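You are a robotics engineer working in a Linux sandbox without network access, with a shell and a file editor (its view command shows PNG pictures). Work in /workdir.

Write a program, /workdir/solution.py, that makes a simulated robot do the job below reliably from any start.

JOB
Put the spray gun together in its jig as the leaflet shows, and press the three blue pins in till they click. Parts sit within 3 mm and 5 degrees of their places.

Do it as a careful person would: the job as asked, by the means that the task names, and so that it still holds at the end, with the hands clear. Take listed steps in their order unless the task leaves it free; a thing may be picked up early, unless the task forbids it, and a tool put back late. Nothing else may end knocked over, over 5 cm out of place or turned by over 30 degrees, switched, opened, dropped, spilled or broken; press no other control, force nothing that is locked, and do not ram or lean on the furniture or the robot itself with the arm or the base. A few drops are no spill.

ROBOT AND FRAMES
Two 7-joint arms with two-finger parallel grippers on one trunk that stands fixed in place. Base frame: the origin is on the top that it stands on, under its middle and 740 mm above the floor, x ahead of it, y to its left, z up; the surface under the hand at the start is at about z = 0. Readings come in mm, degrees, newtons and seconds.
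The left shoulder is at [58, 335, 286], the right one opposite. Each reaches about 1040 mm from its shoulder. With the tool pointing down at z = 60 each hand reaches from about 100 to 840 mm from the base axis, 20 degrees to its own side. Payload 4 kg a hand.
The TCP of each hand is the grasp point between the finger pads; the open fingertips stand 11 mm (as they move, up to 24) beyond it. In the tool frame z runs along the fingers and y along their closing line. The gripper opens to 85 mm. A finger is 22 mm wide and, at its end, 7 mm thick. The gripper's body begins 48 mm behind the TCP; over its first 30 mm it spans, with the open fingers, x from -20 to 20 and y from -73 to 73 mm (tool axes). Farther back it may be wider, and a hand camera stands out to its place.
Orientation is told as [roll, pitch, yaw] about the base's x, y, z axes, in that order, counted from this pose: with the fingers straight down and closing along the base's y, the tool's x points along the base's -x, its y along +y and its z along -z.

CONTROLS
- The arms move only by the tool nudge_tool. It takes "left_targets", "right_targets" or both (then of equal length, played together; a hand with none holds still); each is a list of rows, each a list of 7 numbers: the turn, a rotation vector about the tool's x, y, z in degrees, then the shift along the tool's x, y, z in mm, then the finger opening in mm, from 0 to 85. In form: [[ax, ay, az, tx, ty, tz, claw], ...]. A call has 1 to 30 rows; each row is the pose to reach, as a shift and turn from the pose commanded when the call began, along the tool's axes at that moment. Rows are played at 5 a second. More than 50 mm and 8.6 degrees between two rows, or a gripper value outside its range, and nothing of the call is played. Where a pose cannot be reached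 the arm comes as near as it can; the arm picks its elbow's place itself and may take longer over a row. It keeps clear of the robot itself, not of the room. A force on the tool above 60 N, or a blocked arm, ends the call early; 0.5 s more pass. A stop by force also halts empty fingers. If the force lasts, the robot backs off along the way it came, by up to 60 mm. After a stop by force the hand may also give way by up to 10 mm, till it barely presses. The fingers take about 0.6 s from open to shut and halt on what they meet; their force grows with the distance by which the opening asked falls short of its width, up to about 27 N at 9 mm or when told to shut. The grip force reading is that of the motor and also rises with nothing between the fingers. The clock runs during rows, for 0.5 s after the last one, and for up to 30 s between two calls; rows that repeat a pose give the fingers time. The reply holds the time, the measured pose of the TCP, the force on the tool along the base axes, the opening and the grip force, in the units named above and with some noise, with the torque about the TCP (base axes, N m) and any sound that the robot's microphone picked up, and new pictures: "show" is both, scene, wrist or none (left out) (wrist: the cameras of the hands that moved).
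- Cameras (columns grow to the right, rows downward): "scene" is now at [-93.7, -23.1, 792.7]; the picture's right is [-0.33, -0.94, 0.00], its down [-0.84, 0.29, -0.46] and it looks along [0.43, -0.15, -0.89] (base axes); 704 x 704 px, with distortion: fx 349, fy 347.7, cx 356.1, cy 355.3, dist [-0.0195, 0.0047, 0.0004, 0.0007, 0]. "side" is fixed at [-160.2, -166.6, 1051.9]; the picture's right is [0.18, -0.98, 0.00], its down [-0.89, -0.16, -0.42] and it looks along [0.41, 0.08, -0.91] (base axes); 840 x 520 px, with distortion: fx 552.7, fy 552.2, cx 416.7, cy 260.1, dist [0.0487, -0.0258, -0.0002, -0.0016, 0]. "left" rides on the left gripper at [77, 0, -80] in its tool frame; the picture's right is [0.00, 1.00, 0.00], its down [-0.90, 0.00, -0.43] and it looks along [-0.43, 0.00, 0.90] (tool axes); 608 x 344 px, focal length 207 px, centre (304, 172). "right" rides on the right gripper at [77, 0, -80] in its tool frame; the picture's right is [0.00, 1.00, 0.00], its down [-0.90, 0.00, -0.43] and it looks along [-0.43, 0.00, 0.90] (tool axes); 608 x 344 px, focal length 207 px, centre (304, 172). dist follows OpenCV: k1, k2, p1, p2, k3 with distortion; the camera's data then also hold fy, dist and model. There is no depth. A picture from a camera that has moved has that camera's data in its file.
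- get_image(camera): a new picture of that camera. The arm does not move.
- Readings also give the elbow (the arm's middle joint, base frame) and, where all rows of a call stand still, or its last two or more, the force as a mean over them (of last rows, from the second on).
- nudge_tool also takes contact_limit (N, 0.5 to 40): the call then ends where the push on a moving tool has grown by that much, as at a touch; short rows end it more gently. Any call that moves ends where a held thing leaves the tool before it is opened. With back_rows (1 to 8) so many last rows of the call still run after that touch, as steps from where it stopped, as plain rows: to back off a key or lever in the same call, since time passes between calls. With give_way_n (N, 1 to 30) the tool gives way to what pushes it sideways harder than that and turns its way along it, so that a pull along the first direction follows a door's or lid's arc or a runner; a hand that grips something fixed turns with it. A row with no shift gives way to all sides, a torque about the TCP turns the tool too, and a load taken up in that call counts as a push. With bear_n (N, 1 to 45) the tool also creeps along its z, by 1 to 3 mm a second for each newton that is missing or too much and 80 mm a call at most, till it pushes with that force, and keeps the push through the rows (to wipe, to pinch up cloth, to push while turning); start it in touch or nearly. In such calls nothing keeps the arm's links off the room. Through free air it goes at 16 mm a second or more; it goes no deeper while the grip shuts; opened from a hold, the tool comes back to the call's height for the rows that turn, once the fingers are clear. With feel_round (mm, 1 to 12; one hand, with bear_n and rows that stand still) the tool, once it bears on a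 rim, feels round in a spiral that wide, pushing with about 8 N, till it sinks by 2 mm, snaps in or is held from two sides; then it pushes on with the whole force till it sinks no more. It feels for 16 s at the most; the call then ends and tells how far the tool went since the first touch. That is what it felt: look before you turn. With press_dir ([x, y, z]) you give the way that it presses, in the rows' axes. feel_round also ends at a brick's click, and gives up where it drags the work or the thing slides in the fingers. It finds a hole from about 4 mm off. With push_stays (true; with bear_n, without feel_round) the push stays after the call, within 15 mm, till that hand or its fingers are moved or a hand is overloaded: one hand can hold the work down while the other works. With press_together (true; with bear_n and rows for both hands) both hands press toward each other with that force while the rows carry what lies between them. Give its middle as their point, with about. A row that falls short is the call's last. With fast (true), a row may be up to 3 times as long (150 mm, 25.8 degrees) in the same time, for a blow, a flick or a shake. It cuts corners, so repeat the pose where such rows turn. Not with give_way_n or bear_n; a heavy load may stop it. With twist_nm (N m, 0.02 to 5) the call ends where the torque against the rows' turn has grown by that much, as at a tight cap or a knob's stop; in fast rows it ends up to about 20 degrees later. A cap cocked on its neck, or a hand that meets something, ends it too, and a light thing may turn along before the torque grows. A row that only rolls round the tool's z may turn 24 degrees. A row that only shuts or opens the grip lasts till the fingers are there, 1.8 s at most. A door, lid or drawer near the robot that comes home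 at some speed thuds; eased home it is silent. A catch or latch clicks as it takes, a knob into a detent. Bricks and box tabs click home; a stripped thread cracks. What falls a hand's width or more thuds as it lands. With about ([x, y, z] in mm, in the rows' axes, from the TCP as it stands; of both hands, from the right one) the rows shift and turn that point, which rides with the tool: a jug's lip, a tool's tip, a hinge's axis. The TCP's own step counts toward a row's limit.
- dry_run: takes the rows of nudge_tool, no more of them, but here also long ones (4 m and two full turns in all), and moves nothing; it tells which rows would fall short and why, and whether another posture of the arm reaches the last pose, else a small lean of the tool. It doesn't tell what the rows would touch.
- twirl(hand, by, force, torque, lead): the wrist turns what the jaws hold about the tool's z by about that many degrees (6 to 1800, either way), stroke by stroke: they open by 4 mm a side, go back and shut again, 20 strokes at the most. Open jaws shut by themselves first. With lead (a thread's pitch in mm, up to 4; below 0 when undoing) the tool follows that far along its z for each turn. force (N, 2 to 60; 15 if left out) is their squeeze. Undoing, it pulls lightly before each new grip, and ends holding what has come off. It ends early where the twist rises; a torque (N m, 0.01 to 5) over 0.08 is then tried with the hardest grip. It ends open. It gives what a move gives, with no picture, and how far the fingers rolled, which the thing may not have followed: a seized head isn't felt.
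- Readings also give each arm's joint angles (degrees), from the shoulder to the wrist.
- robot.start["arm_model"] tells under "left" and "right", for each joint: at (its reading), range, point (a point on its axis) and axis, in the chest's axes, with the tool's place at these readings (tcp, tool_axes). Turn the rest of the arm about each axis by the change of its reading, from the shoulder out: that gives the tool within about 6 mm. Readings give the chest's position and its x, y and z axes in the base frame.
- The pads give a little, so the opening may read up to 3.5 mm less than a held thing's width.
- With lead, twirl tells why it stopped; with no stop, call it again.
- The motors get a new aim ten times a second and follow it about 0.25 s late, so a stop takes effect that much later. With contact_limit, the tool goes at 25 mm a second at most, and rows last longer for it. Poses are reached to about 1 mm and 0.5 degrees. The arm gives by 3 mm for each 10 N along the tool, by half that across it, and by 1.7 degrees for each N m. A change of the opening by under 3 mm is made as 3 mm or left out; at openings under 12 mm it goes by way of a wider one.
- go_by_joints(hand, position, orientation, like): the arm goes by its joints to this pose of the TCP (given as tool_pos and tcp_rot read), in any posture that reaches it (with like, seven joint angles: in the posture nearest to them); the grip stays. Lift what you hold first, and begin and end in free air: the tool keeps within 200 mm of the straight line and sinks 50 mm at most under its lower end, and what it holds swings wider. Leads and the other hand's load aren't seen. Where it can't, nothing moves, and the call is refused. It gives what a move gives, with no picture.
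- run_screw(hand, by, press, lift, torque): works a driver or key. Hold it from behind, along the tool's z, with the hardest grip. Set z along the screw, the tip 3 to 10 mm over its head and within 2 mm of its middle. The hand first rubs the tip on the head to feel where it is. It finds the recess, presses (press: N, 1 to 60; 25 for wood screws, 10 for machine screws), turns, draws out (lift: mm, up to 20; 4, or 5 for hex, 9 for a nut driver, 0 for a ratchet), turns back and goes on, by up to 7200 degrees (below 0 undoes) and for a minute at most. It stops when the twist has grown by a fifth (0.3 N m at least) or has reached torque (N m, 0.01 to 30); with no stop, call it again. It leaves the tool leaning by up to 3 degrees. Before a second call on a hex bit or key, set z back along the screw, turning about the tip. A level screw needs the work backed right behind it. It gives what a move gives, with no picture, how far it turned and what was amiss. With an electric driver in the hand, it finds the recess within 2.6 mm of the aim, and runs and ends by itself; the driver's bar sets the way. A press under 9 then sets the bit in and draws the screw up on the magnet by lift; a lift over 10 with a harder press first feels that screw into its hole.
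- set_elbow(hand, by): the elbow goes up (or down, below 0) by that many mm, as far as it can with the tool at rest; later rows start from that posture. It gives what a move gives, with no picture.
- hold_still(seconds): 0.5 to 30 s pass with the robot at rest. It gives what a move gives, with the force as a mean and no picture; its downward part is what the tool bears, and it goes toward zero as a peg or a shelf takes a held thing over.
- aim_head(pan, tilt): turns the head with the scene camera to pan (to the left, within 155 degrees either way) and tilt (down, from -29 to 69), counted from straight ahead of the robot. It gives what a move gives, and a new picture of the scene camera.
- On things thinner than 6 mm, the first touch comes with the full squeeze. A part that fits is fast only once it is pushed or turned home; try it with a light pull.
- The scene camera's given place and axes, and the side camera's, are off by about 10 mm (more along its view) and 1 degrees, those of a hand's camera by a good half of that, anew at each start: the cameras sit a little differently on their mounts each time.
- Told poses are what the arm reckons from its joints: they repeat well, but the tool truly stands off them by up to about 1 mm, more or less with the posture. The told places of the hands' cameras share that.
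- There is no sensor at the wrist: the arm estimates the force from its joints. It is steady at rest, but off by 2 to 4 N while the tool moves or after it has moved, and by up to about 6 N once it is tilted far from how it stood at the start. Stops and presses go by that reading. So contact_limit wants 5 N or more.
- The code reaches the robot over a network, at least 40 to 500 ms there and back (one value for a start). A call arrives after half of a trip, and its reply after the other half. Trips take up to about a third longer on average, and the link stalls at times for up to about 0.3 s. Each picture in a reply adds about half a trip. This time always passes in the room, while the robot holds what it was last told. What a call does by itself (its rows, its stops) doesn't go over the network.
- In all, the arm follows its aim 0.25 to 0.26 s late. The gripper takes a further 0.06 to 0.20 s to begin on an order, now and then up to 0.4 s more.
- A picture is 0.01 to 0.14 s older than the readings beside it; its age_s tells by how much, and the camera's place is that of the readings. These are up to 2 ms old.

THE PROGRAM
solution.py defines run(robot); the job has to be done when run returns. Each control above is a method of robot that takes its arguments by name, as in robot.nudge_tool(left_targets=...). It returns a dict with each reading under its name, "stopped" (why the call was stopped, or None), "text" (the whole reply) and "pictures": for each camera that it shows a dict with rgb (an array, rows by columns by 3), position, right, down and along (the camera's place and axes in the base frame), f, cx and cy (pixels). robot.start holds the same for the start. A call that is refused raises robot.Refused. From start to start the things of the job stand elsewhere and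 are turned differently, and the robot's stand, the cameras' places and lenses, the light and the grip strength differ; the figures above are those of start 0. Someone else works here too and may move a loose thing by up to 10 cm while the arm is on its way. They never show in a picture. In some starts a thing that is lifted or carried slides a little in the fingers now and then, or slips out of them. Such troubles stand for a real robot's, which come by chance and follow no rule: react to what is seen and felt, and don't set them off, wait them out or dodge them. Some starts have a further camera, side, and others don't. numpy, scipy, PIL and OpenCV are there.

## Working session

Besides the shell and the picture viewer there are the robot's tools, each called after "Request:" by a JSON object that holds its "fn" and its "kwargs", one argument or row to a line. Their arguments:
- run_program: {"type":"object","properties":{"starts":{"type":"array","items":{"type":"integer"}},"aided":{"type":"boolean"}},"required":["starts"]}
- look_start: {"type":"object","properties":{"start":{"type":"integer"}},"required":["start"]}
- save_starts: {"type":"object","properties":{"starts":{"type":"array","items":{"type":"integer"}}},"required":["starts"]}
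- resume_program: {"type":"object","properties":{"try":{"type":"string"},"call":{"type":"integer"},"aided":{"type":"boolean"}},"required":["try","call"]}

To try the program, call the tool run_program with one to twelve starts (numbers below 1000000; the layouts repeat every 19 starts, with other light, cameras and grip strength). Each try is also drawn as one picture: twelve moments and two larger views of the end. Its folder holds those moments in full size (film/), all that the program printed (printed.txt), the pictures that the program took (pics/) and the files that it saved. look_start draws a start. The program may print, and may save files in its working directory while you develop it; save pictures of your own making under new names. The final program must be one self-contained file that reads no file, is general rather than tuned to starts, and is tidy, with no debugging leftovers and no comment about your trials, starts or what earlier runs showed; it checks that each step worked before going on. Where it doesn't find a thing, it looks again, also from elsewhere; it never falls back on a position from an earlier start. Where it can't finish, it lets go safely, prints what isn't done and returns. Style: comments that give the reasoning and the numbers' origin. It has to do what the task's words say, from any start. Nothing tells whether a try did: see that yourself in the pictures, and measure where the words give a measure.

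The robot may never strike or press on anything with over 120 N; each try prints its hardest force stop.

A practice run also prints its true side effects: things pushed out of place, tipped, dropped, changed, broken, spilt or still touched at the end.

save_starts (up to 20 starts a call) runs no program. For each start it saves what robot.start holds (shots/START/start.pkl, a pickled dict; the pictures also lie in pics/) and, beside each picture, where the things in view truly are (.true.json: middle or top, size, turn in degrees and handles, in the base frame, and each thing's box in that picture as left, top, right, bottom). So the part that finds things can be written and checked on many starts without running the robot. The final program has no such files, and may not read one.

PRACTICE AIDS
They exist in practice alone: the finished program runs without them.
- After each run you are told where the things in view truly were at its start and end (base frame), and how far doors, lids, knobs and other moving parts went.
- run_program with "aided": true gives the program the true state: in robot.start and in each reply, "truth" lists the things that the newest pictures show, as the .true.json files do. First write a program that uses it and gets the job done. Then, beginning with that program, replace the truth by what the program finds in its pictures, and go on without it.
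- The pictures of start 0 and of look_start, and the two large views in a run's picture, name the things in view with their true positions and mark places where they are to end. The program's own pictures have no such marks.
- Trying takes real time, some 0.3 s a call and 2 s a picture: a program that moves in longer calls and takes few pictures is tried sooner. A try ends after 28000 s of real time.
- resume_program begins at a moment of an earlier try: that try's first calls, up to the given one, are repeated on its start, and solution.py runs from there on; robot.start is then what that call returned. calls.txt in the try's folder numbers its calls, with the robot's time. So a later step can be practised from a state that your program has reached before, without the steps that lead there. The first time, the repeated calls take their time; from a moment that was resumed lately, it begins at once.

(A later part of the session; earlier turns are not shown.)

View /workdir/tmp/b.png

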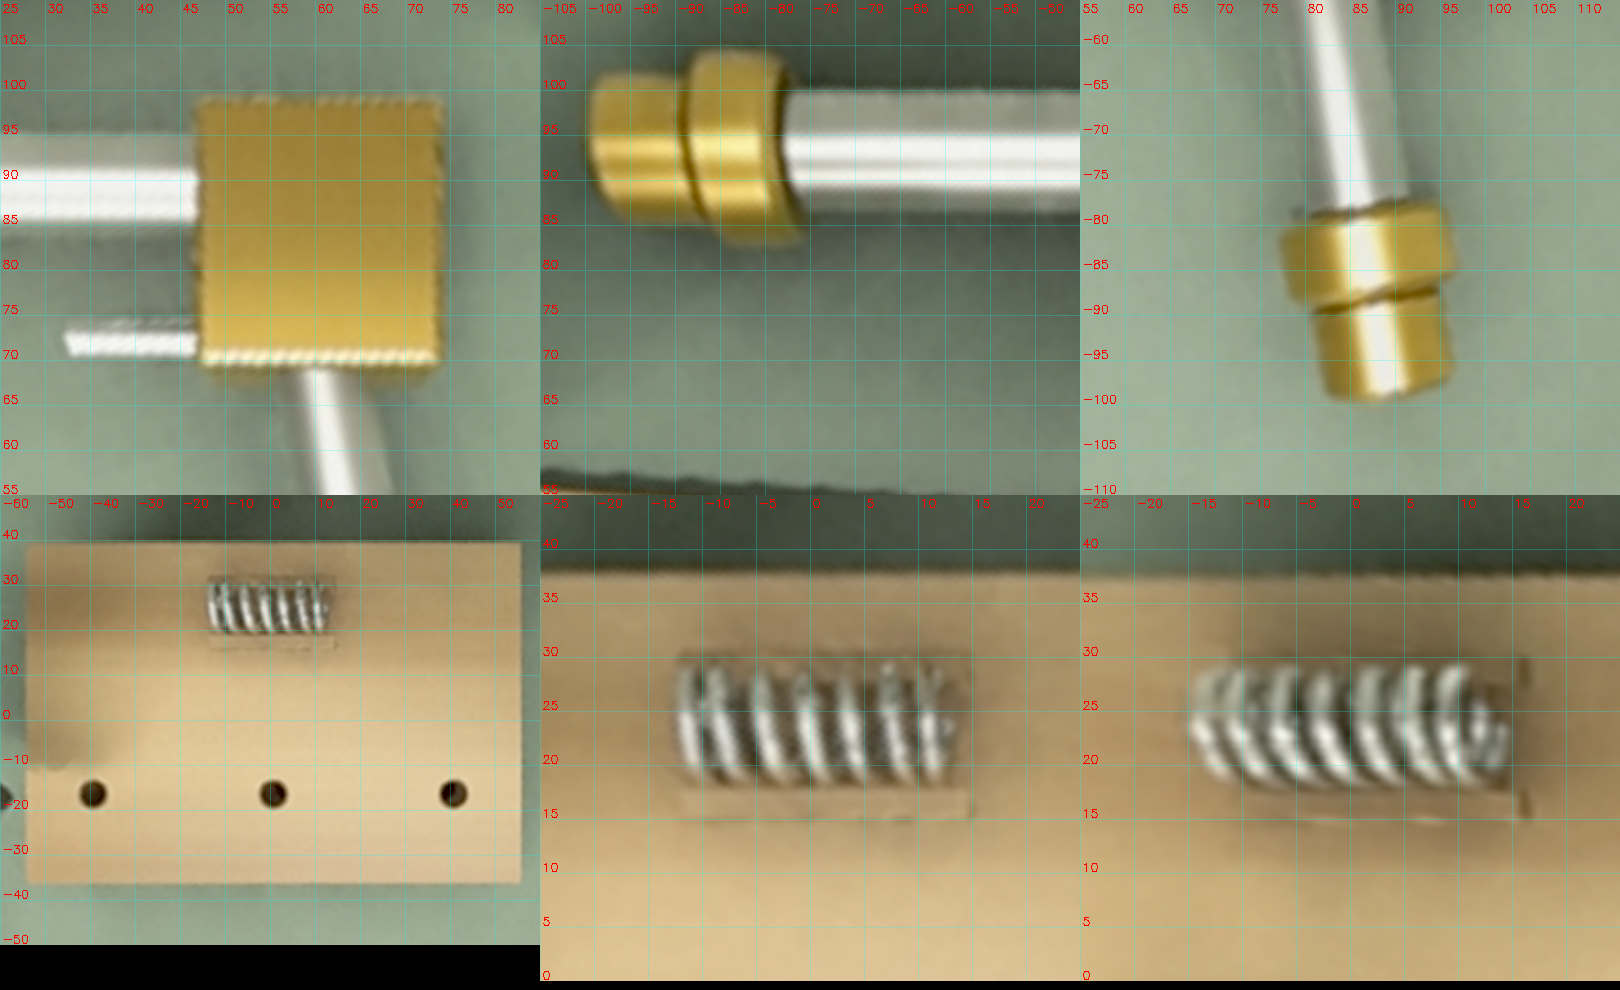

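```bash
cd /workdir; ls; ls dev src runs tmp; cat src/a_head.py; cat src/b_vision.py
```

```text
dev
pics
runs
shots
solution.py
src
start0
tmp
dev:
base0.py
bundle.py
cal0.py
fit2.py
fitparts.py
geo.py
kin0.py
shapes0.py
vw.py

runs:
002_start0
003_start0
004_start0
005_start0

src:
a_head.py
b_vision.py

tmp:
a.png
b.png
bundle.pkl
cal0.npy
m0.jpg
m1.jpg
m2.jpg
m3.jpg
import cv2
import numpy as np
from scipy import ndimage
from scipy.spatial.transform import Rotation

# ----------------------------------------------------------------------------
# Frames.  A pose is a 4 x 4 matrix; lengths are mm and angles degrees.
# ----------------------------------------------------------------------------

UP = np.array([0.0, 0.0, 1.0])
DOWN = np.diag([-1.0, 1.0, -1.0, 1.0])  # the tool at roll, pitch, yaw = 0


def frame(shift=(0, 0, 0), turn=(0, 0, 0)):
    """The pose with this shift and this rotation vector."""
    pose = np.eye(4)
    pose[:3, :3] = cv2.Rodrigues(np.radians(np.array(turn, float)))[0]
    pose[:3, 3] = shift
    return pose


def flat(x, y, yaw=0.0, z=0.0):
    """A level pose."""
    return frame((x, y, z), (0, 0, yaw))


def inverse(pose):
    back = np.eye(4)
    back[:3, :3] = pose[:3, :3].T
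    back[:3, 3] = -pose[:3, :3].T @ pose[:3, 3]
    return back


def carry(pose, points):
    """Points of the pose's frame, in the outer frame."""
    return np.asarray(points, float) @ pose[:3, :3].T + pose[:3, 3]


def shifted(pose, by):
    """The pose moved along the outer frame's axes."""
    return frame(by) @ pose


def turn_of(pose):
    return Rotation.from_matrix(pose[:3, :3]).as_rotvec(degrees=True)


def yaw_of(pose):
    return float(np.degrees(np.arctan2(pose[1, 0], pose[0, 0])))


def apart(a, b):
    """The distance and the angle between two poses."""
    step = inverse(a) @ b
    return float(np.linalg.norm(step[:3, 3])), float(np.linalg.norm(turn_of(step)))


def unit(v):
    return v / np.maximum(np.linalg.norm(v, axis=-1, keepdims=True), 1e-9)


# ----------------------------------------------------------------------------
# Pictures, and the fit of a known shape to the edges in them.
# ----------------------------------------------------------------------------


class View:
    """A picture with its camera; mount corrects the camera's told place."""

    def __init__(self, picture, mount=np.eye(4)):
        self.rgb = np.ascontiguousarray(picture["rgb"][..., :3], dtype=np.float32)
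        self.size = np.array(self.rgb.shape[1::-1])
        told = np.eye(4)
        axes = np.array([picture["right"], picture["down"], picture["along"]], float).T
        told[:3, :3] = Rotation.from_matrix(axes).as_matrix()
        told[:3, 3] = picture["position"]
        self.pose = told @ mount
        self.f = np.array([picture["f"], picture.get("fy") or picture["f"]], float)
        # The told centre counts from the picture's corner, OpenCV from a pixel's middle.
        self.centre = np.array([picture["cx"], picture["cy"]], float) - 0.5
        self.dist = picture.get("dist")
        self.hidden = np.zeros(self.rgb.shape[:2], np.uint8)

    def project(self, points):
        local = (points - self.pose[:3, 3]) @ self.pose[:3, :3]
        p = local[..., :2] / np.maximum(local[..., 2:], 1.0)
        if self.dist is not None:
            k1, k2, p1, p2, k3 = self.dist
            p = np.clip(p, -1.6, 1.6)  # outside the picture the polynomial folds back
            x, y = p[..., 0], p[..., 1]
            r2 = x * x + y * y
            k = 1 + r2 * (k1 + r2 * (k2 + r2 * k3))
            p = np.stack([x * k + 2 * p1 * x * y + p2 * (r2 + 2 * x * x),
                          y * k + 2 * p2 * x * y + p1 * (r2 + 2 * y * y)], -1)
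        return np.clip(p * self.f + self.centre, -2e4, 2e4)

    def inside(self, pixels, margin=3):
        return ((pixels > margin) & (pixels < self.size - 1 - margin)).all(-1)

    def mask(self, shape, pose):
        """The pixels that the shape covers."""
        covered = np.zeros(self.rgb.shape[:2], np.uint8)
        for piece in shape.pieces:
            corners = np.int32(np.round(self.project(carry(pose, piece)) * 16))
            cv2.fillConvexPoly(covered, cv2.convexHull(corners), 1, shift=4)
        for rings in shape.faces:
            rings = [np.int32(np.round(self.project(carry(pose, r)) * 16)) for r in rings]
            cv2.fillPoly(covered, rings, 1, shift=4)
        return covered


def sample(image, pixels, how=cv2.INTER_LINEAR):
    """The image at an array of pixel places."""
    grid = np.float32(pixels).reshape(len(pixels), -1, 2)
    if not grid.size:
        return np.zeros(pixels.shape[:-1] + image.shape[2:], image.dtype)
    values = cv2.remap(image, grid, None, how, borderMode=cv2.BORDER_REPLICATE)
    return values.reshape(pixels.shape[:-1] + image.shape[2:])


def outline(view, shape, pose, spacing=2.5):
    """Points of the shape on its silhouette, with the outward normals in the picture."""
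    points, normals = [], []
    for piece in shape.pieces:
        pixels = view.project(carry(pose, piece))
        hull = cv2.convexHull(np.float32(pixels), returnPoints=False).ravel()
        after = np.roll(hull, -1)
        sides = pixels[after] - pixels[hull]
        lengths = np.linalg.norm(sides, axis=1)
        ends = np.cumsum(lengths)
        along = np.arange(spacing / 2, min(ends[-1], 3000), spacing)
        k = np.searchsorted(ends, along)
        share = (1 - (ends[k] - along) / lengths[k])[:, None]
        points.append(piece[hull[k]] * (1 - share) + piece[after[k]] * share)
        normals.append(unit(sides[k])[:, ::-1] * [1, -1])
    points, normals = np.vstack(points), np.vstack(normals)
    pixels = view.project(carry(pose, points))
    # What counts is an edge with the shape on one side only, for 3 px each way.
    own = view.mask(shape, pose)
    keep = view.inside(pixels)
    for step, wanted in ((1.6, 0), (3.0, 0), (-1.2, 1)):
        keep &= sample(own, pixels + step * normals, cv2.INTER_NEAREST) == wanted
    return points[keep], normals[keep]


def find_edges(view, tint, pixels, normals, reach):
    """The strongest step along each normal, to a tenth of a pixel, and its height.

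    The step is a fall of rgb @ tint going outward, or with no tint any change of colour.
    """
    steps = np.arange(-reach - 1.5, reach + 1.6, 0.5)
    line = pixels[:, None] + steps[:, None] * normals[:, None]
    beside = (normals[:, ::-1] * [1, -1])[:, None]
    rgb = sum(sample(view.rgb, line + k * beside, cv2.INTER_CUBIC) for k in (-1, 0, 1)) / 3
    fall = (rgb[:, :-4] + rgb[:, 1:-3] - rgb[:, 3:-1] - rgb[:, 4:]) / 2
    fall = np.linalg.norm(fall, axis=2) if tint is None else fall @ tint
    best = np.argmax(fall[:, 1:-1], axis=1) + 1
    a, b, c = (fall[np.arange(len(best)), best + k] for k in (-1, 0, 1))
    vertex = np.clip(0.5 * (a - c) / np.minimum(a - 2 * b + c, -1e-6), -1, 1)
    offset = steps[2:-2][best] + 0.5 * vertex
    return pixels + offset[:, None] * normals, np.where((b >= a) & (b >= c), b, 0)


def fit(targets, sigma, reaches=(6, 4, 2.5, 2, 2)):
    """Least-squares fit of shapes to the edges of their pictures.

    A target is (view, shape, place, hidden): place(x) is the shape's pose for the
    unknowns x, which start at zero and stray by about sigma; hidden masks pixels
    that must not be used.  Returns x and, for each target, the number of silhouette
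    points in sight and the share of them that lie within a pixel of an edge.
    """
    sigma = np.array(sigma, float)
    x = np.zeros(len(sigma))
    for reach in reaches:
        matches = []
        for view, shape, place, hidden in targets:
            pose = place(x)
            points, normals = outline(view, shape, pose)
            pixels = view.project(carry(pose, points))
            free = sample(hidden, pixels, cv2.INTER_NEAREST) == 0
            points, normals, pixels = points[free], normals[free], pixels[free]
            edges, height = find_edges(view, shape.tint(view), pixels, normals, reach)
            good = height > shape.least_step
            matches.append((points[good], normals[good], edges[good], len(points)))

        def misses(x):
            return [((view.project(carry(place(x), points)) - edges) * normals).sum(1)
                    for (view, _, place, _), (points, normals, edges, _) in zip(targets, matches)]

        now = np.concatenate(misses(x))
        slope = np.stack([(np.concatenate(misses(x + 0.01 * e)) - now) / 0.01
                          for e in np.eye(len(x))], 1)
        step = np.zeros(len(x))
        for scale in reach * np.array([1, 0.5, 0.3, 0.2, 0.2]):
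            # Neighbouring points share their errors, so each counts as 0.6 px unsure.
            weight = 1 / (1 + ((now + slope @ step) / scale) ** 2) ** 2 / 0.6 ** 2
            normal = slope.T @ (slope * weight[:, None]) + np.diag(sigma ** -2)
            step = -np.linalg.solve(normal, slope.T @ (weight * now) + x / sigma ** 2)
        x = x + step
    counts = [match[3] for match in matches]
    shares = [float((np.abs(m) < 1).sum() / max(n, 1)) for m, n in zip(misses(x), counts)]
    return x, counts, shares
```

```bash
cd /workdir; for f in dev/vw.py dev/geo.py dev/shapes0.py dev/fitparts.py dev/fit2.py dev/base0.py dev/kin0.py; do echo "#### $f"; cat $f; done
```

```text
#### dev/vw.py
import pickle,cv2,numpy as np,sys,glob
def load(f): return pickle.load(open(f,'rb'))
def gam(im,g=0.55): return (255*(im/255.)**g).astype(np.uint8)
def mont(ims,cols,out):
    h=max(i.shape[0] for i in ims); w=max(i.shape[1] for i in ims)
    ims=[cv2.copyMakeBorder(i,0,h-i.shape[0],0,w-i.shape[1],cv2.BORDER_CONSTANT) for i in ims]
    while len(ims)%cols: ims.append(ims[0]*0)
    cv2.imwrite(out,np.vstack([np.hstack(ims[k:k+cols]) for k in range(0,len(ims),cols)]))
def crop(p,box=None,s=2,g=0.55,flip=True):
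    im=p['rgb'][:,:,::-1]
    if box: im=im[box[1]:box[3],box[0]:box[2]]
    if flip: im=im[::-1,::-1]
    return gam(cv2.resize(np.ascontiguousarray(im),None,fx=s,fy=s,interpolation=cv2.INTER_CUBIC),g)
#### dev/geo.py
import numpy as np, cv2, pickle
from scipy.spatial.transform import Rotation as Rot
from scipy.optimize import least_squares
from vw import *
def rz(a):
    c,s=np.cos(np.radians(a)),np.sin(np.radians(a)); return np.array([[c,-s,0],[s,c,0],[0,0,1.]])
class Cam:
    def __init__(s,p,corr=None):
        s.p=p; s.rgb=p['rgb']; s.f=p['f']; s.c0=np.array([p['cx'],p['cy']])-0.5
        R=np.array([p['right'],p['down'],p['along']]).T; u,_,v=np.linalg.svd(R); s.R0=u@v; s.o0=np.array(p['position'],float)
        s.set(np.zeros(6) if corr is None else corr)
    def set(s,k):
        s.o=s.o0+s.R0@k[:3]; s.R=s.R0@Rot.from_rotvec(k[3:6],degrees=True).as_matrix()
        if len(k)>6: s.f=s.p['f']*(1+k[6]/100)
        return s
    def proj(s,P):
        q=(np.asarray(P,float)-s.o)@s.R
        return q[...,:2]/q[...,2:]*s.f+s.c0
    def back(s,uv,z):
        uv=np.asarray(uv,float); d=np.concatenate([(uv-s.c0)/s.f,np.ones(uv.shape[:-1]+(1,))],-1)@s.R.T
        return s.o+d*((z-s.o[2])/d[...,2:])
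def ortho(cam,org,yaw,z,box,sc,g=0.55,grid=10):
    x0,x1,y0,y1=box
    X,Y=np.meshgrid(np.arange(x0,x1,1/sc),np.arange(y1,y0,-1/sc))
    P=np.stack([X,Y,X*0],-1)@rz(yaw).T+[org[0],org[1],z]
    uv=cam.proj(P).astype(np.float32)
    im=gam(cv2.remap(np.ascontiguousarray(cam.rgb[:,:,::-1]),uv[...,0],uv[...,1],cv2.INTER_CUBIC),g)
    if grid:
        ov=im.copy()
        for x in range(int(np.ceil(x0/grid))*grid,int(x1),grid):
            u=int(round((x-x0)*sc)); cv2.line(ov,(u,0),(u,im.shape[0]),(255,255,0),1); cv2.putText(im,str(x),(u+2,12),0,.4,(0,0,255),1);cv2.putText(ov,str(x),(u+2,12),0,.4,(0,0,255),1)
        for y in range(int(np.ceil(y0/grid))*grid,int(y1),grid):
            v=int(round((y1-y)*sc)); cv2.line(ov,(0,v),(im.shape[1],v),(255,255,0),1); cv2.putText(im,str(y),(2,v-2),0,.4,(0,0,255),1);cv2.putText(ov,str(y),(2,v-2),0,.4,(0,0,255),1)
        im=cv2.addWeighted(im,.75,ov,.25,0)
    return im
def find_edges(F,p,n,L):
    t=np.arange(-L-1.5,L+1.51,0.5)
    tg=np.stack([-n[:,1],n[:,0]],-1)
    v=0
    for o in(-1,0,1):
        q=(p[:,None]+o*tg[:,None]+t[None,:,None]*n[:,None]).astype(np.float32)
        v=v+cv2.remap(F,q[...,0],q[...,1],cv2.INTER_CUBIC,borderMode=cv2.BORDER_REPLICATE)/3
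    d=v[:,4:]+v[:,3:-1]-v[:,1:-3]-v[:,:-4]; tt=t[2:-2]
    k=np.argmax(d[:,1:-1],1)+1; i=np.arange(len(p))
    a,b,c=d[i,k-1],d[i,k],d[i,k+1]
    off=tt[k]+.5*np.clip(.5*(a-c)/np.minimum(a-2*b+c,-1e-6),-1,1)
    ok=(b>=a)&(b>=c)&(p[:,0]>3)&(p[:,1]>3)&(p[:,0]<F.shape[1]-4)&(p[:,1]<F.shape[0]-4)
    return p+n*off[:,None],b*ok
#### dev/shapes0.py
class Shape:
    def __init__(s,pieces,tint,faces=(),least_step=8):
        s.pieces=pieces; s.faces=faces; s._t=None if tint is None else np.float32(tint); s.least_step=least_step
    def tint(s,view): return s._t
def lift(xy,z): return np.c_[xy,np.full(len(xy),z)]
def circle(x,y,r,n=24):
    a=np.arange(n)*2*np.pi/n; return np.c_[x+r*np.cos(a),y+r*np.sin(a)]
def prism(xy,z0,z1): return np.vstack([lift(xy,z0),lift(xy,z1)])
def bar(a,b,r,z0,z1): return prism(np.vstack([circle(*a,r),circle(*b,r)]),z0,z1)
def box(x0,x1,y0,y1,z0,z1): return np.array([(x,y,z) for x in(x0,x1) for y in(y0,y1) for z in(z0,z1)],float)
def rod(start,heading,profile):
    ring=circle(0,0,1); P=np.vstack([np.c_[np.full(24,s),ring*r] for s,r in profile])
    return carry(flat(start[0],start[1],heading,start[2]),P)
def bevel(x0,x1,y0,y1,z0,z1,c): return np.vstack([box(x0+c,x1-c,y0+c,y1-c,z0,z1),box(x0,x1,y0+c,y1-c,z0+c,z1-c),box(x0+c,x1-c,y0,y1,z0+c,z1-c)])
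def draw(view,items,s=4,pad=12,g=.6):
    pts=[view.project(carry(p,outline(view,sh,p,1.5)[0])) for sh,p in items]; A=np.vstack(pts)
    if not len(A): return np.zeros((10,10,3),np.uint8)
    lo=np.maximum(A.min(0)-pad,0).astype(int); hi=np.minimum(A.max(0)+pad,view.size).astype(int)
    im=gam(cv2.resize(np.uint8(view.rgb[lo[1]:hi[1],lo[0]:hi[0],::-1]),None,fx=s,fy=s,interpolation=cv2.INTER_CUBIC),g)
    for P,c in zip(pts,[(255,0,255),(0,255,255),(255,255,0),(0,255,0),(0,0,255)]*3):
        for u in (P-lo+.5)*s-.5: cv2.circle(im,(int(round(u[0])),int(round(u[1]))),1 if s>2.5 else 0,c,-1)
    return im
#### dev/fitparts.py
import sys,glob; sys.path.insert(0,'dev')
from vw import *
for f in('src/a_head.py','src/b_vision.py','dev/shapes0.py'): exec(open(f).read())
np.set_printoptions(suppress=True,linewidth=200,precision=2)
b=load('tmp/bundle.pkl'); M=frame(b['mean'][:3],b['mean'][3:])
def shapefit(files,make,g0,pose0,tint,sig=None,per=(.3,.3,.3,.05,.05,.05),reaches=(4,3,2,1.5,1.5),hide=None,least=8,poses=None):
    views=[View(load(f),M) for f in files]; ng=len(g0); g0=np.array(g0,float)
    x=np.zeros(ng+3+6*len(views)); S=np.r_[np.full(ng,2.) if sig is None else sig,(3,3,3) if poses is None else (1e-3,)*3,np.tile(per,len(views))]
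    def pose(x,k): return (pose0 if poses is None else poses[k])@flat(*x[ng:ng+3])@frame(x[ng+3+6*k:][:3],x[ng+3+6*k:][3:6])
    for reach in reaches:
        sh=Shape(make(g0+x[:ng]),tint); V0=np.vstack(sh.pieces); H=np.diag(S**-2.); rhs=x/S**2; allr=[]
        dV=[(np.vstack(make(g0+x[:ng]+.01*e))-V0)/.01 for e in np.eye(ng)]
        for k,v in enumerate(views):
            # carry the shape derivatives along as extra "coordinates"
            P,n=outline(v,sh,pose(x,k),1.5); D=[]
            for e in np.eye(ng):
                sh2=Shape(make(g0+x[:ng]+.02*e),tint); D.append(sh2)
            p=v.project(carry(pose(x,k),P))
            ok=np.ones(len(P),bool) if hide is None else hide(v,P,p)
            P,n,p=P[ok],n[ok],p[ok]
            q,h=find_edges(v,sh.tint(v),p,n,reach); ok=h>least; P,n,p,q=P[ok],n[ok],p[ok],q[ok]
            r=((p-q)*n).sum(1); J=np.zeros((len(P),len(x)))
            def sd(s):
                out=[]
                for pc in s.pieces:
                    hull=cv2.convexHull(np.float32(v.project(carry(pose(x,k),pc))))[:,0].astype(float)
                    e=np.roll(hull,-1,0)-hull; good=np.linalg.norm(e,axis=1)>1e-2; nn=unit(e[good])[:,::-1]*[1,-1]
                    out.append(((p[:,None]-hull[good])*nn).sum(2).max(1))
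                return np.min(out,0)
            s0=sd(sh)
            for j in range(ng): J[:,j]=-(sd(D[j])-s0)/.02
            for j in list(range(ng,ng+3))+list(range(ng+3+6*k,ng+9+6*k)):
                e=np.zeros(len(x)); e[j]=.01; J[:,j]=((v.project(carry(pose(x+e,k),P))-p)*n).sum(1)/.01
            w=1/(1+(r/(reach*.35))**2)**2/.3**2; H+=J.T@(J*w[:,None]); rhs=rhs+J.T@(w*r); allr.append(r)
        x=x-np.linalg.solve(H,rhs)
    print('g',g0+x[:ng],'pose',x[ng:ng+3],'med',np.median(abs(np.concatenate(allr))).round(3),len(np.concatenate(allr)))
    sh=Shape(make(g0+x[:ng]),tint)
    return [draw(v,[(sh,pose(x,k))]) for k,v in enumerate(views)]
D3='runs/003_start0/';D5='runs/005_start0/'
if __name__=='__main__':
    def catch(g): return [prism(circle(0,0,g[0]),0,g[6]),bar((0,0),(g[1],g[2]),g[3],0,g[6]),bar((0,0),(g[4],0),g[5],0,g[6])]
    ims=shapefit(sorted(glob.glob(D3+'catch_*')),catch,[7,-5,26,4.6,-16.5,4.5,19],flat(162,-141,101)@flat(7,-12.5),(1,0,-1))
    def trig(g):
        pts=[(0,0),(g[2],g[3]),(g[4],g[5]),(g[6],g[7])]
        return [prism(circle(0,0,g[0]),0,19),bar((0,0),(0,g[8]),g[9],0,19)]+[bar(a,b,g[1],0,19) for a,b in zip(pts,pts[1:])]
    im2=shapefit(sorted(glob.glob(D5+'trig*')),trig,[8.2,6,-4,-38,-2.7,-80,1.5,-119,14,6],flat(322,221,88)@flat(1,52),(1,-1,0),least=25)
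    def pin(g): return [rod((0,0,6),0,[(0,g[0]-g[1]),(g[1],g[0]),(g[2],g[0])]),rod((0,0,6),0,[(5,g[3]),(g[4]-g[5],g[3]),(g[4],g[6])])]
    ims+=shapefit(sorted(glob.glob(D5+'pin_*')),pin,[6,1.2,9.5,2.6,27.3,1.8,1.2],flat(326,29,-3)@flat(-13,.5),(-1,0,1))
    def blk(g): return [box(-g[0],g[0],-g[1],g[1],0,g[2])]
    shapefit(sorted(glob.glob(D5+'spring_*')),blk,[55,38,20],flat(485,134,-95)@flat(0,1.5),(1,-.75,0))
    def valve(g):
        return [bevel(-g[0],g[0],-g[1],g[1],-9.5,9.5,1.)]+[rod((x,y,0),h,pr) for x,y,h in((g[2],g[3],180),(g[4],g[5],g[6])) for pr in([(0,g[7]-1),(1,g[7]),(g[8]-1,g[7]),(g[8],g[7]-1)],[(g[8],g[9]),(g[10]-1,g[9]),(g[10],g[9]-1)])]
    im3=shapefit(sorted(glob.glob(D5+'v*_0*')),valve,[13.5,14.5,-139,8.5,25,-163.5,-80,9.5,9.5,7.5,19.5],flat(471,55,-91,9.5)@flat(60.5,84.5),(1,0,-1),sig=[1,1,2,.01,2,2,2,1,1,1,1],least=20)
    mont(ims,6,'tmp/a.png')
#### dev/fit2.py
import sys; sys.path.insert(0,'dev')
from fitparts import *
def X(l1,l2):
    (a,b),(c,d)=np.array(l1,float),np.array(l2,float); t=np.linalg.solve(np.c_[b-a,c-d],c-a)[0]; return a+t*(b-a)
Ls=[((-92.7,68),(-92.5,49)),((-90.07,47.33),(-64,45.2)),((-60.8,42.95),(-53.38,33.98)),((-51.49,30.02),(-34.63,-64.95)),((-32.88,-68.91),(-17.53,-89.03)),((0,-91.53),(10,-91.53)),((73.01,-87.04),(92,-83)),((94.38,-78.78),(71,32.08)),((72.21,40.96),(74.71,71.97)),((73.54,76.52),(61.35,88.83)),((55.99,91.12),(-90.02,89.02))]
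OUT=np.array([X(Ls[i-1],Ls[i]) for i in range(len(Ls))]); print(OUT.round(1).tolist())
Ws=[((0,28.3),(10,28.3)),((28.26,21.25),(44.69,-58.66)),((0,-67.6),(10,-67.6)),((-23.58,-60),(-37.91,21.07))]
WIN=np.array([X(Ws[i-1],Ws[i]) for i in range(4)]); print(WIN.round(1).tolist())
def inset(P,d):
    e=unit(np.roll(P,-1,0)-P); n=np.c_[-e[:,1],e[:,0]]; m=n+np.roll(n,1,0); return P+d*m/(m*n).sum(1)[:,None]
def slab(polys,profile,tint):
    rings=[[lift(inset(P,d),z) for P in polys] for d,z in profile]
    pieces=[np.array([r[j][i] for r in rings for i in(k-1,k)]) for j,P in enumerate(polys) for k in range(len(P))]
    return Shape(pieces,tint,rings)
if __name__=='__main__':
    none=np.zeros((344,608),np.uint8)
    fs=sorted(glob.glob(D3+'cover_*')); cov=slab([OUT,WIN],[(0,0),(0,11.5),(2.5,14)],(1,-1.5,1)); cov.least_step=6
    poses=[];ims=[]
    for f in fs:
        v=View(load(f),M); pl=lambda x:flat(264,-448,7)@frame(x[:3],x[3:])
        x,n,sh=fit([(v,cov,pl,none)],[3,3,.5,.15,.15,2]); print(x,n,sh); poses.append(pl(x)); ims.append(draw(v,[(cov,pl(x))],2.5))
    per=(.05,.05,.05,.01,.01,.01)
    for c in((1.5,43),(35,-79)): shapefit(fs,lambda g:[lift(circle(*g),14)],[*c,3.2],None,(-1,-1,-1),per=per,poses=poses,least=40,reaches=(2,2,1.5))
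    for c in((-73,59),(63,63.5),(79,-67)): shapefit(fs,lambda g:[lift(circle(*g),14)],[*c,6.5],None,None,per=per,poses=poses,least=10,reaches=(1.5,1.5,1.5))
    shapefit(fs,lambda g:[box(*g,14.1,14.2)],[-50,21,65,81.5],None,(1,1,1),per=per,poses=poses,least=100)
    fs=sorted(b['corr']); G=flat(*b['O'][:2],b['yaw']); poses=[]
    for f in fs:
        k=b['corr'][f]; v=View(load(f),M); v2=View(load(f),frame(k[:3],k[3:])); poses.append(v.pose@inverse(v2.pose)@G)
    for c in((-73,58),(63,63),(79,-67)): shapefit(fs,lambda g:[lift(circle(*g),20.4)],[*c,3],None,(-1,-1,-1),per=per,poses=poses,least=40,reaches=(2,2,1.5))
    for c in((1.2,42.7),(35,-79)): im=shapefit(fs,lambda g:[np.vstack([lift(circle(g[0],g[1],g[2]),g[3]),lift(circle(g[0],g[1],g[4]),34)])],[*c,2.7,30,1.5],None,(1,1,1),per=per,poses=poses,least=60,reaches=(2,2,1.5))
    mont(ims[:4],4,'tmp/a.png')
    # pads
    for gap,tip in((85,11),(60,18),(40,21.5),(20,23.5),(10,24),(0,24)):
        fs=[D3+f'fing_{gap}.pkl'] if gap<85 else sorted(glob.glob(D5+'pin_*')+glob.glob(D5+'trig*')+glob.glob(D3+'catch*'))
        poses=[]
        for f in fs:
            v=View(load(f)); s=load(f)['state']; T=frame(s['right_tool_pos']); T[:3,:3]=Rotation.from_euler('xyz',s['right_tcp_rot'],degrees=True).as_matrix()@DOWN[:3,:3]; poses.append(T)
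        if gap==85: print('cam in tool',inverse(T)@v.pose)
        def pads(g): return [box(g[0]-g[1],g[0]+g[1],g[2]+s*g[3],g[2]+s*(g[3]+g[4]),g[5]-37.5,g[5]) for s in(1,-1)]
        im=shapefit(fs,pads,[0,11,0,gap/2,7,tip],None,None,sig=[1,.01,1,.5,1,1] if gap==85 else [.01,.01,.3,.3,.3,2],per=per,poses=poses,least=15,hide=lambda v,P,p:P[:,2]>tip-(20 if gap==85 else 8),reaches=(3,2,2,1.5))
        if gap==85: mont(im[:4],2,'tmp/b.png')
#### dev/base0.py
import numpy as np, cv2, pickle, time
from scipy.spatial.transform import Rotation as Rot
R0=np.diag([-1.,1.,-1.])
def rpy(r,p,y): return Rot.from_euler('xyz',[r,p,y],degrees=True).as_matrix()@R0
def to_rpy(R): return Rot.from_matrix(R@R0).as_euler('xyz',degrees=True)
class Bot:
    def __init__(s,robot):
        s.r=robot; s.last=robot.start; s.cmd={}; s.grip={}; s.n=0
        for h in('left','right'):
            s.sync(h); s.grip[h]=min(85.,s.last[h+'_finger_gap'])
    def meas(s,h): return np.array(s.last[h+'_tool_pos'],float),rpy(*s.last[h+'_tcp_rot'])
    def sync(s,h): s.cmd[h]=s.meas(h)
    def move(s,h,p=None,R=None,grip=None,step=40,astep=8,hold=0,**kw):
        p0,Ra=s.cmd[h]
        p=p0 if p is None else np.array(p,float); R=Ra if R is None else R
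        g=s.grip[h] if grip is None else grip
        rv=Rot.from_matrix(Ra.T@R).as_rotvec(degrees=True)
        n=int(max(1,np.ceil(np.linalg.norm(p-p0)/step),np.ceil(np.linalg.norm(rv)/astep)))
        poses=[(p0+(p-p0)*k/n,Ra@Rot.from_rotvec(rv*k/n,degrees=True).as_matrix()) for k in range(1,n+1)]
        poses+=[poses[-1]]*hold
        while poses:
            ch,poses=poses[:30],poses[30:]
            pc,Rc=s.cmd[h]
            rows=[[*map(float,Rot.from_matrix(Rc.T@Rk).as_rotvec(degrees=True)),*map(float,Rc.T@(pk-pc)),float(g)] for pk,Rk in ch]
            s.last=s.r.nudge_tool(**{h+'_targets':rows},**kw)
            s.cmd[h]=ch[-1]; s.grip[h]=g
            if s.last['stopped']:
                print('STOP',s.last['stopped']); s.sync(h); break
        pm,Rm=s.meas(h)
        print(h,'want',np.round(p,1),np.round(to_rpy(R),1),'got',pm,s.last[h+'_tcp_rot'],'F',s.last[h+'_force'],'gap',s.last[h+'_finger_gap'],s.last[h+'_grasp_force'],'t',s.last['time_s'])
        return s.last
    def pic(s,c,name=None):
        r=s.r.get_image(camera=c); p=r['pictures'][c]
        d=dict(p); d['truth']=r.get('truth'); d['state']={k:v for k,v in s.last.items() if k not in('pictures',)}
        pickle.dump(d,open((name or f'p{s.n:03d}')+'.pkl','wb')); s.n+=1
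        return p
CAM=np.array([77,0,-80.]); ALONG=np.array([-.4304,0,.9027])
def look_pose(target,R,dist):
    return np.array(target)-R@ALONG*dist-R@CAM
#### dev/kin0.py
L1,L2,L3=420.8,314.3,309.5
SH={'left':np.array([60,330,285.8]),'right':np.array([60,-330,285.8])}
SG={'left':np.array([-1,1,1,1,1,1,1.]),'right':np.array([1,1,-1,1,-1,1,-1.])}
LO=np.array([-175,-126,-175,2,-175,-117,-175.]);HI=np.array([175,126,175,145,175,117,175.])
def zyz(M,sg):
    b=sg*np.arccos(np.clip(M[:,2,2],-1,1))
    return np.arctan2(sg*M[:,1,2],sg*M[:,0,2]),b,np.arctan2(sg*M[:,2,1],-sg*M[:,2,0])
def postures(h,p,R,sw=np.arange(-90,91,10.)):
    S=SH[h]; W=p-R[:,2]*L3; d=np.linalg.norm(W-S)
    c=(d*d-L1*L1-L2*L2)/(2*L1*L2)
    if abs(c)>=1: return np.zeros((0,7)),np.zeros((0,3)),np.zeros(0)
    q4=np.arccos(c); u=(W-S)/d; up=np.array([0,0,1.])-u*u[2]; up/=np.linalg.norm(up); sd=np.cross(u,up)
    a=(L1*L1-L2*L2+d*d)/(2*d); r=np.sqrt(L1*L1-a*a); f=np.radians(sw)[:,None]
    E=S+u*a+r*(np.cos(f)*up+np.sin(f)*sd)
    z3=(E-S)/L1; z4=(W-E)/L2; y=np.cross(z3,z4); y/=np.linalg.norm(y,axis=1)[:,None]
    R3=np.stack([np.cross(y,z3),y,z3],2); R4=np.stack([np.cross(y,z4),y,z4],2)
    M=R4.transpose(0,2,1)@(R*[-1,-1,1])
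    Q=np.vstack([np.stack([*zyz(R3,s1),np.full(len(sw),q4),*zyz(M,s2)],1) for s1 in(1,-1) for s2 in(1,-1)])
    Q=np.degrees(Q)*SG[h]; E=np.tile(E,(4,1)); SW=np.tile(sw,4)
    ok=((Q>LO+4)&(Q<HI-2)).all(1)
    return Q[ok],E[ok],SW[ok]
def joints(b,h,p,R,like=None):
    Q,E,SW=postures(h,np.array(p,float),R); q0=np.array(b.last[h+'_joint angles'])
    if like is None:
        cost=np.abs(Q-q0).sum(1)*.2+np.abs(SW)+3*np.maximum(np.abs(Q[:,[0,2,4,6]])-150,0).sum(1)
        like=Q[cost.argmin()]
    t=b.last['time_s']
    try: b.last=b.r.go_by_joints(hand=h,position=[float(v) for v in p],orientation=[float(v) for v in to_rpy(R)],like=[float(v) for v in like])
    except b.r.Refused as e:
        print('REFUSED',h,np.round(p),to_rpy(R).round(),like.round(),e); return False
    b.cmd[h]=(np.array(p,float),R)
    print(h,'J dt %.1f'%(b.last['time_s']-t),'dq',np.abs(like-q0).max().round(),'err',(np.array(b.last[h+'_tool_pos'])-p).round(1),Rot.from_matrix(b.meas(h)[1]@R.T).as_rotvec(degrees=True).round(1),'like',like.round(),'dev',(np.array(b.last[h+'_joint angles'])-like).round(),b.last['stopped'])
    return True
```

```bash
cd /workdir; ls runs/002_start0 runs/002_start0/* | head -60; ls runs/003_start0 | head -100; ls start0/pics; cat shots/0/pics/000_scene.true.json | head -c 3000
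```

```text
runs/002_start0/calls.txt
runs/002_start0/film.png
runs/002_start0/leaf_00.pkl
runs/002_start0/leaf_01.pkl
runs/002_start0/leaf_02.pkl
runs/002_start0/leaf_10.pkl
runs/002_start0/leaf_11.pkl
runs/002_start0/leaf_12.pkl
runs/002_start0/leaf_20.pkl
runs/002_start0/leaf_21.pkl
runs/002_start0/leaf_22.pkl
runs/002_start0/leaf_all.pkl
runs/002_start0/printed.txt
runs/002_start0/shell_a.pkl
runs/002_start0/solution.py

runs/002_start0:
calls.txt
film
film.png
leaf_00.pkl
leaf_01.pkl
leaf_02.pkl
leaf_10.pkl
leaf_11.pkl
leaf_12.pkl
leaf_20.pkl
leaf_21.pkl
leaf_22.pkl
leaf_all.pkl
pics
printed.txt
shell_a.pkl
solution.py

runs/002_start0/film:
00_0s.png
01_0s.png
02_6s.png
03_6s.png
04_13s.png
05_13s.png
06_20s.png
07_20s.png
08_28s.png
09_28s.png
10_29s.png
11_29s.png

runs/002_start0/pics:
000_left.json
000_left.png
000_right.json
000_right.png
000_scene.json
000_scene.png
000_side.json
000_side.png
002_right.json
002_right.png
calls.txt
catch_00.pkl
catch_01.pkl
catch_02.pkl
catch_03.pkl
cover_00.pkl
cover_01.pkl
cover_02.pkl
cover_03.pkl
cover_04.pkl
film
film.png
fing_0.pkl
fing_10.pkl
fing_20.pkl
fing_40.pkl
fing_60.pkl
fing_85.pkl
pics
pin_00.pkl
pin_01.pkl
pin_02.pkl
printed.txt
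sh0_00.pkl
sh0_01.pkl
sh1_00.pkl
sh1_01.pkl
sh2_00.pkl
sh2_01.pkl
sh3_00.pkl
sh3_01.pkl
sh4_00.pkl
sh4_01.pkl
sh5_00.pkl
sh5_01.pkl
sh6_00.pkl
sh6_01.pkl
shell_00.pkl
shell_01.pkl
shell_02.pkl
shell_03.pkl
shell_04.pkl
shell_05.pkl
shell_06.pkl
shell_07.pkl
shell_08.pkl
solution.py
spring_00.pkl
spring_01.pkl
spring_02.pkl
spring_03.pkl
spring_04.pkl
trig_00.pkl
trig_01.pkl
trig_02.pkl
trig_03.pkl
valve_00.pkl
valve_01.pkl
valve_02.pkl
000_left.json
000_left.png
000_right.json
000_right.png
000_scene.json
000_scene.png
000_side.json
000_side.png
{"time_s": 0.0, "things": [{"name": "safety catch", "centre": [162.0, -141.0, 10.0], "size": [28.0, 37.0, 19.0], "yaw": 101.0, "tilt": 1, "foot_top_z": [0.0, 19.0], "box": [349, 392, 362, 410]}, {"name": "trigger", "centre": [322.0, 221.0, 10.0], "size": [19.0, 146.0, 19.0], "yaw": 88.0, "tilt": 0, "foot_top_z": [0.0, 19.0], "box": [181, 359, 196, 418]}, {"name": "gun valve", "centre": [471.0, 55.0, 10.0], "size": [194.0, 202.0, 19.0], "yaw": -91.0, "tilt": 0, "foot_top_z": [0.0, 19.0], "box": [203, 280, 292, 342]}, {"name": "gun cover", "centre": [264.0, -448.0, 7.0], "size": [187.0, 182.0, 14.0], "yaw": 7.0, "tilt": 0, "foot_top_z": [0.0, 14.0], "box": [414, 291, 489, 374]}, {"name": "trigger spring", "centre": [507.0, 132.0, 25.0], "size": [25.0, 11.0, 11.0], "yaw": -95.0, "tilt": 0, "foot_top_z": [20.0, 31.0], "box": [208, 308, 218, 314]}, {"name": "push pin", "centre": [326.0, 29.0, 6.0], "size": [12.0, 12.0, 27.0], "yaw": -3.0, "tilt": 90, "foot_top_z": [0.0, 12.0], "box": [267, 358, 273, 369]}, {"name": "push pin", "centre": [101.0, 185.0, 6.0], "size": [12.0, 12.0, 27.0], "yaw": 50.0, "tilt": 90, "foot_top_z": [0.0, 12.0], "box": [215, 473, 228, 480]}, {"name": "push pin", "centre": [112.0, 47.0, 6.0], "size": [12.0, 12.0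, 27.0], "yaw": -118.0, "tilt": 90, "foot_top_z": [0.0, 12.0], "box": [277, 446, 290, 451]}, {"name": "gun shell", "centre": [364.0, -199.0, 20.0], "size": [187.0, 182.0, 28.0], "yaw": -90.0, "tilt": 0, "foot_top_z": [6.0, 34.0], "box": [308, 289, 399, 355]}, {"name": "leaflet", "centre": [609.0, -291.0, 133.0], "size": [420.0, 193.0, 265.0], "yaw": -85.0, "tilt": 0, "foot_top_z": [0.0, 265.0], "box": [260, 134, 433, 297]}, {"name": "pump manifold", "centre": [440.0, 330.0, 28.0], "size": [176.0, 50.0, 56.0], "yaw": -90.0, "tilt": 0, "foot_top_z": [0.0, 56.0], "box": [88, 337, 176, 373]}, {"name": "parts block", "centre": [485.0, 134.0, 11.0], "size": [110.0, 76.0, 22.0], "yaw": -95.0, "tilt": 0, "foot_top_z": [0.0, 23.0], "box": [191, 303, 239, 340]}, {"name": "plunger seal", "centre": [340.0, 277.0, 5.0], "size": [28.0, 28.0, 9.0], "yaw": -90.0, "tilt": 0, "foot_top_z": [0.0, 9.0], "box": [158, 383, 172, 395]}, {"name": "plunger seal", "centre": [340.0, 341.0, 5.0], "size": [28.0, 28.0, 9.0], "yaw": -90.0, "tilt": 0, "foot_top_z": [0.0, 9.0], "box": [130, 391, 144, 403]}, {"name": "plunger seal", "centre": [340.0, 405.0, 5.0], "size": [28.0, 28.0, 9.0], "yaw": -90.0, "tilt": 0, "foot_top_z": [0.0, 9.0], "box": [100, 399, 115, 412]}, {"name": "brass ring", "centre": [270.0, 277.0, 5.0], "size": [30.0, 30.0, 10.0], "yaw": -90.0, "tilt": 0, "foot_top_z": [0.0, 10.0], "box": [160, 409, 176, 423]}]}
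```

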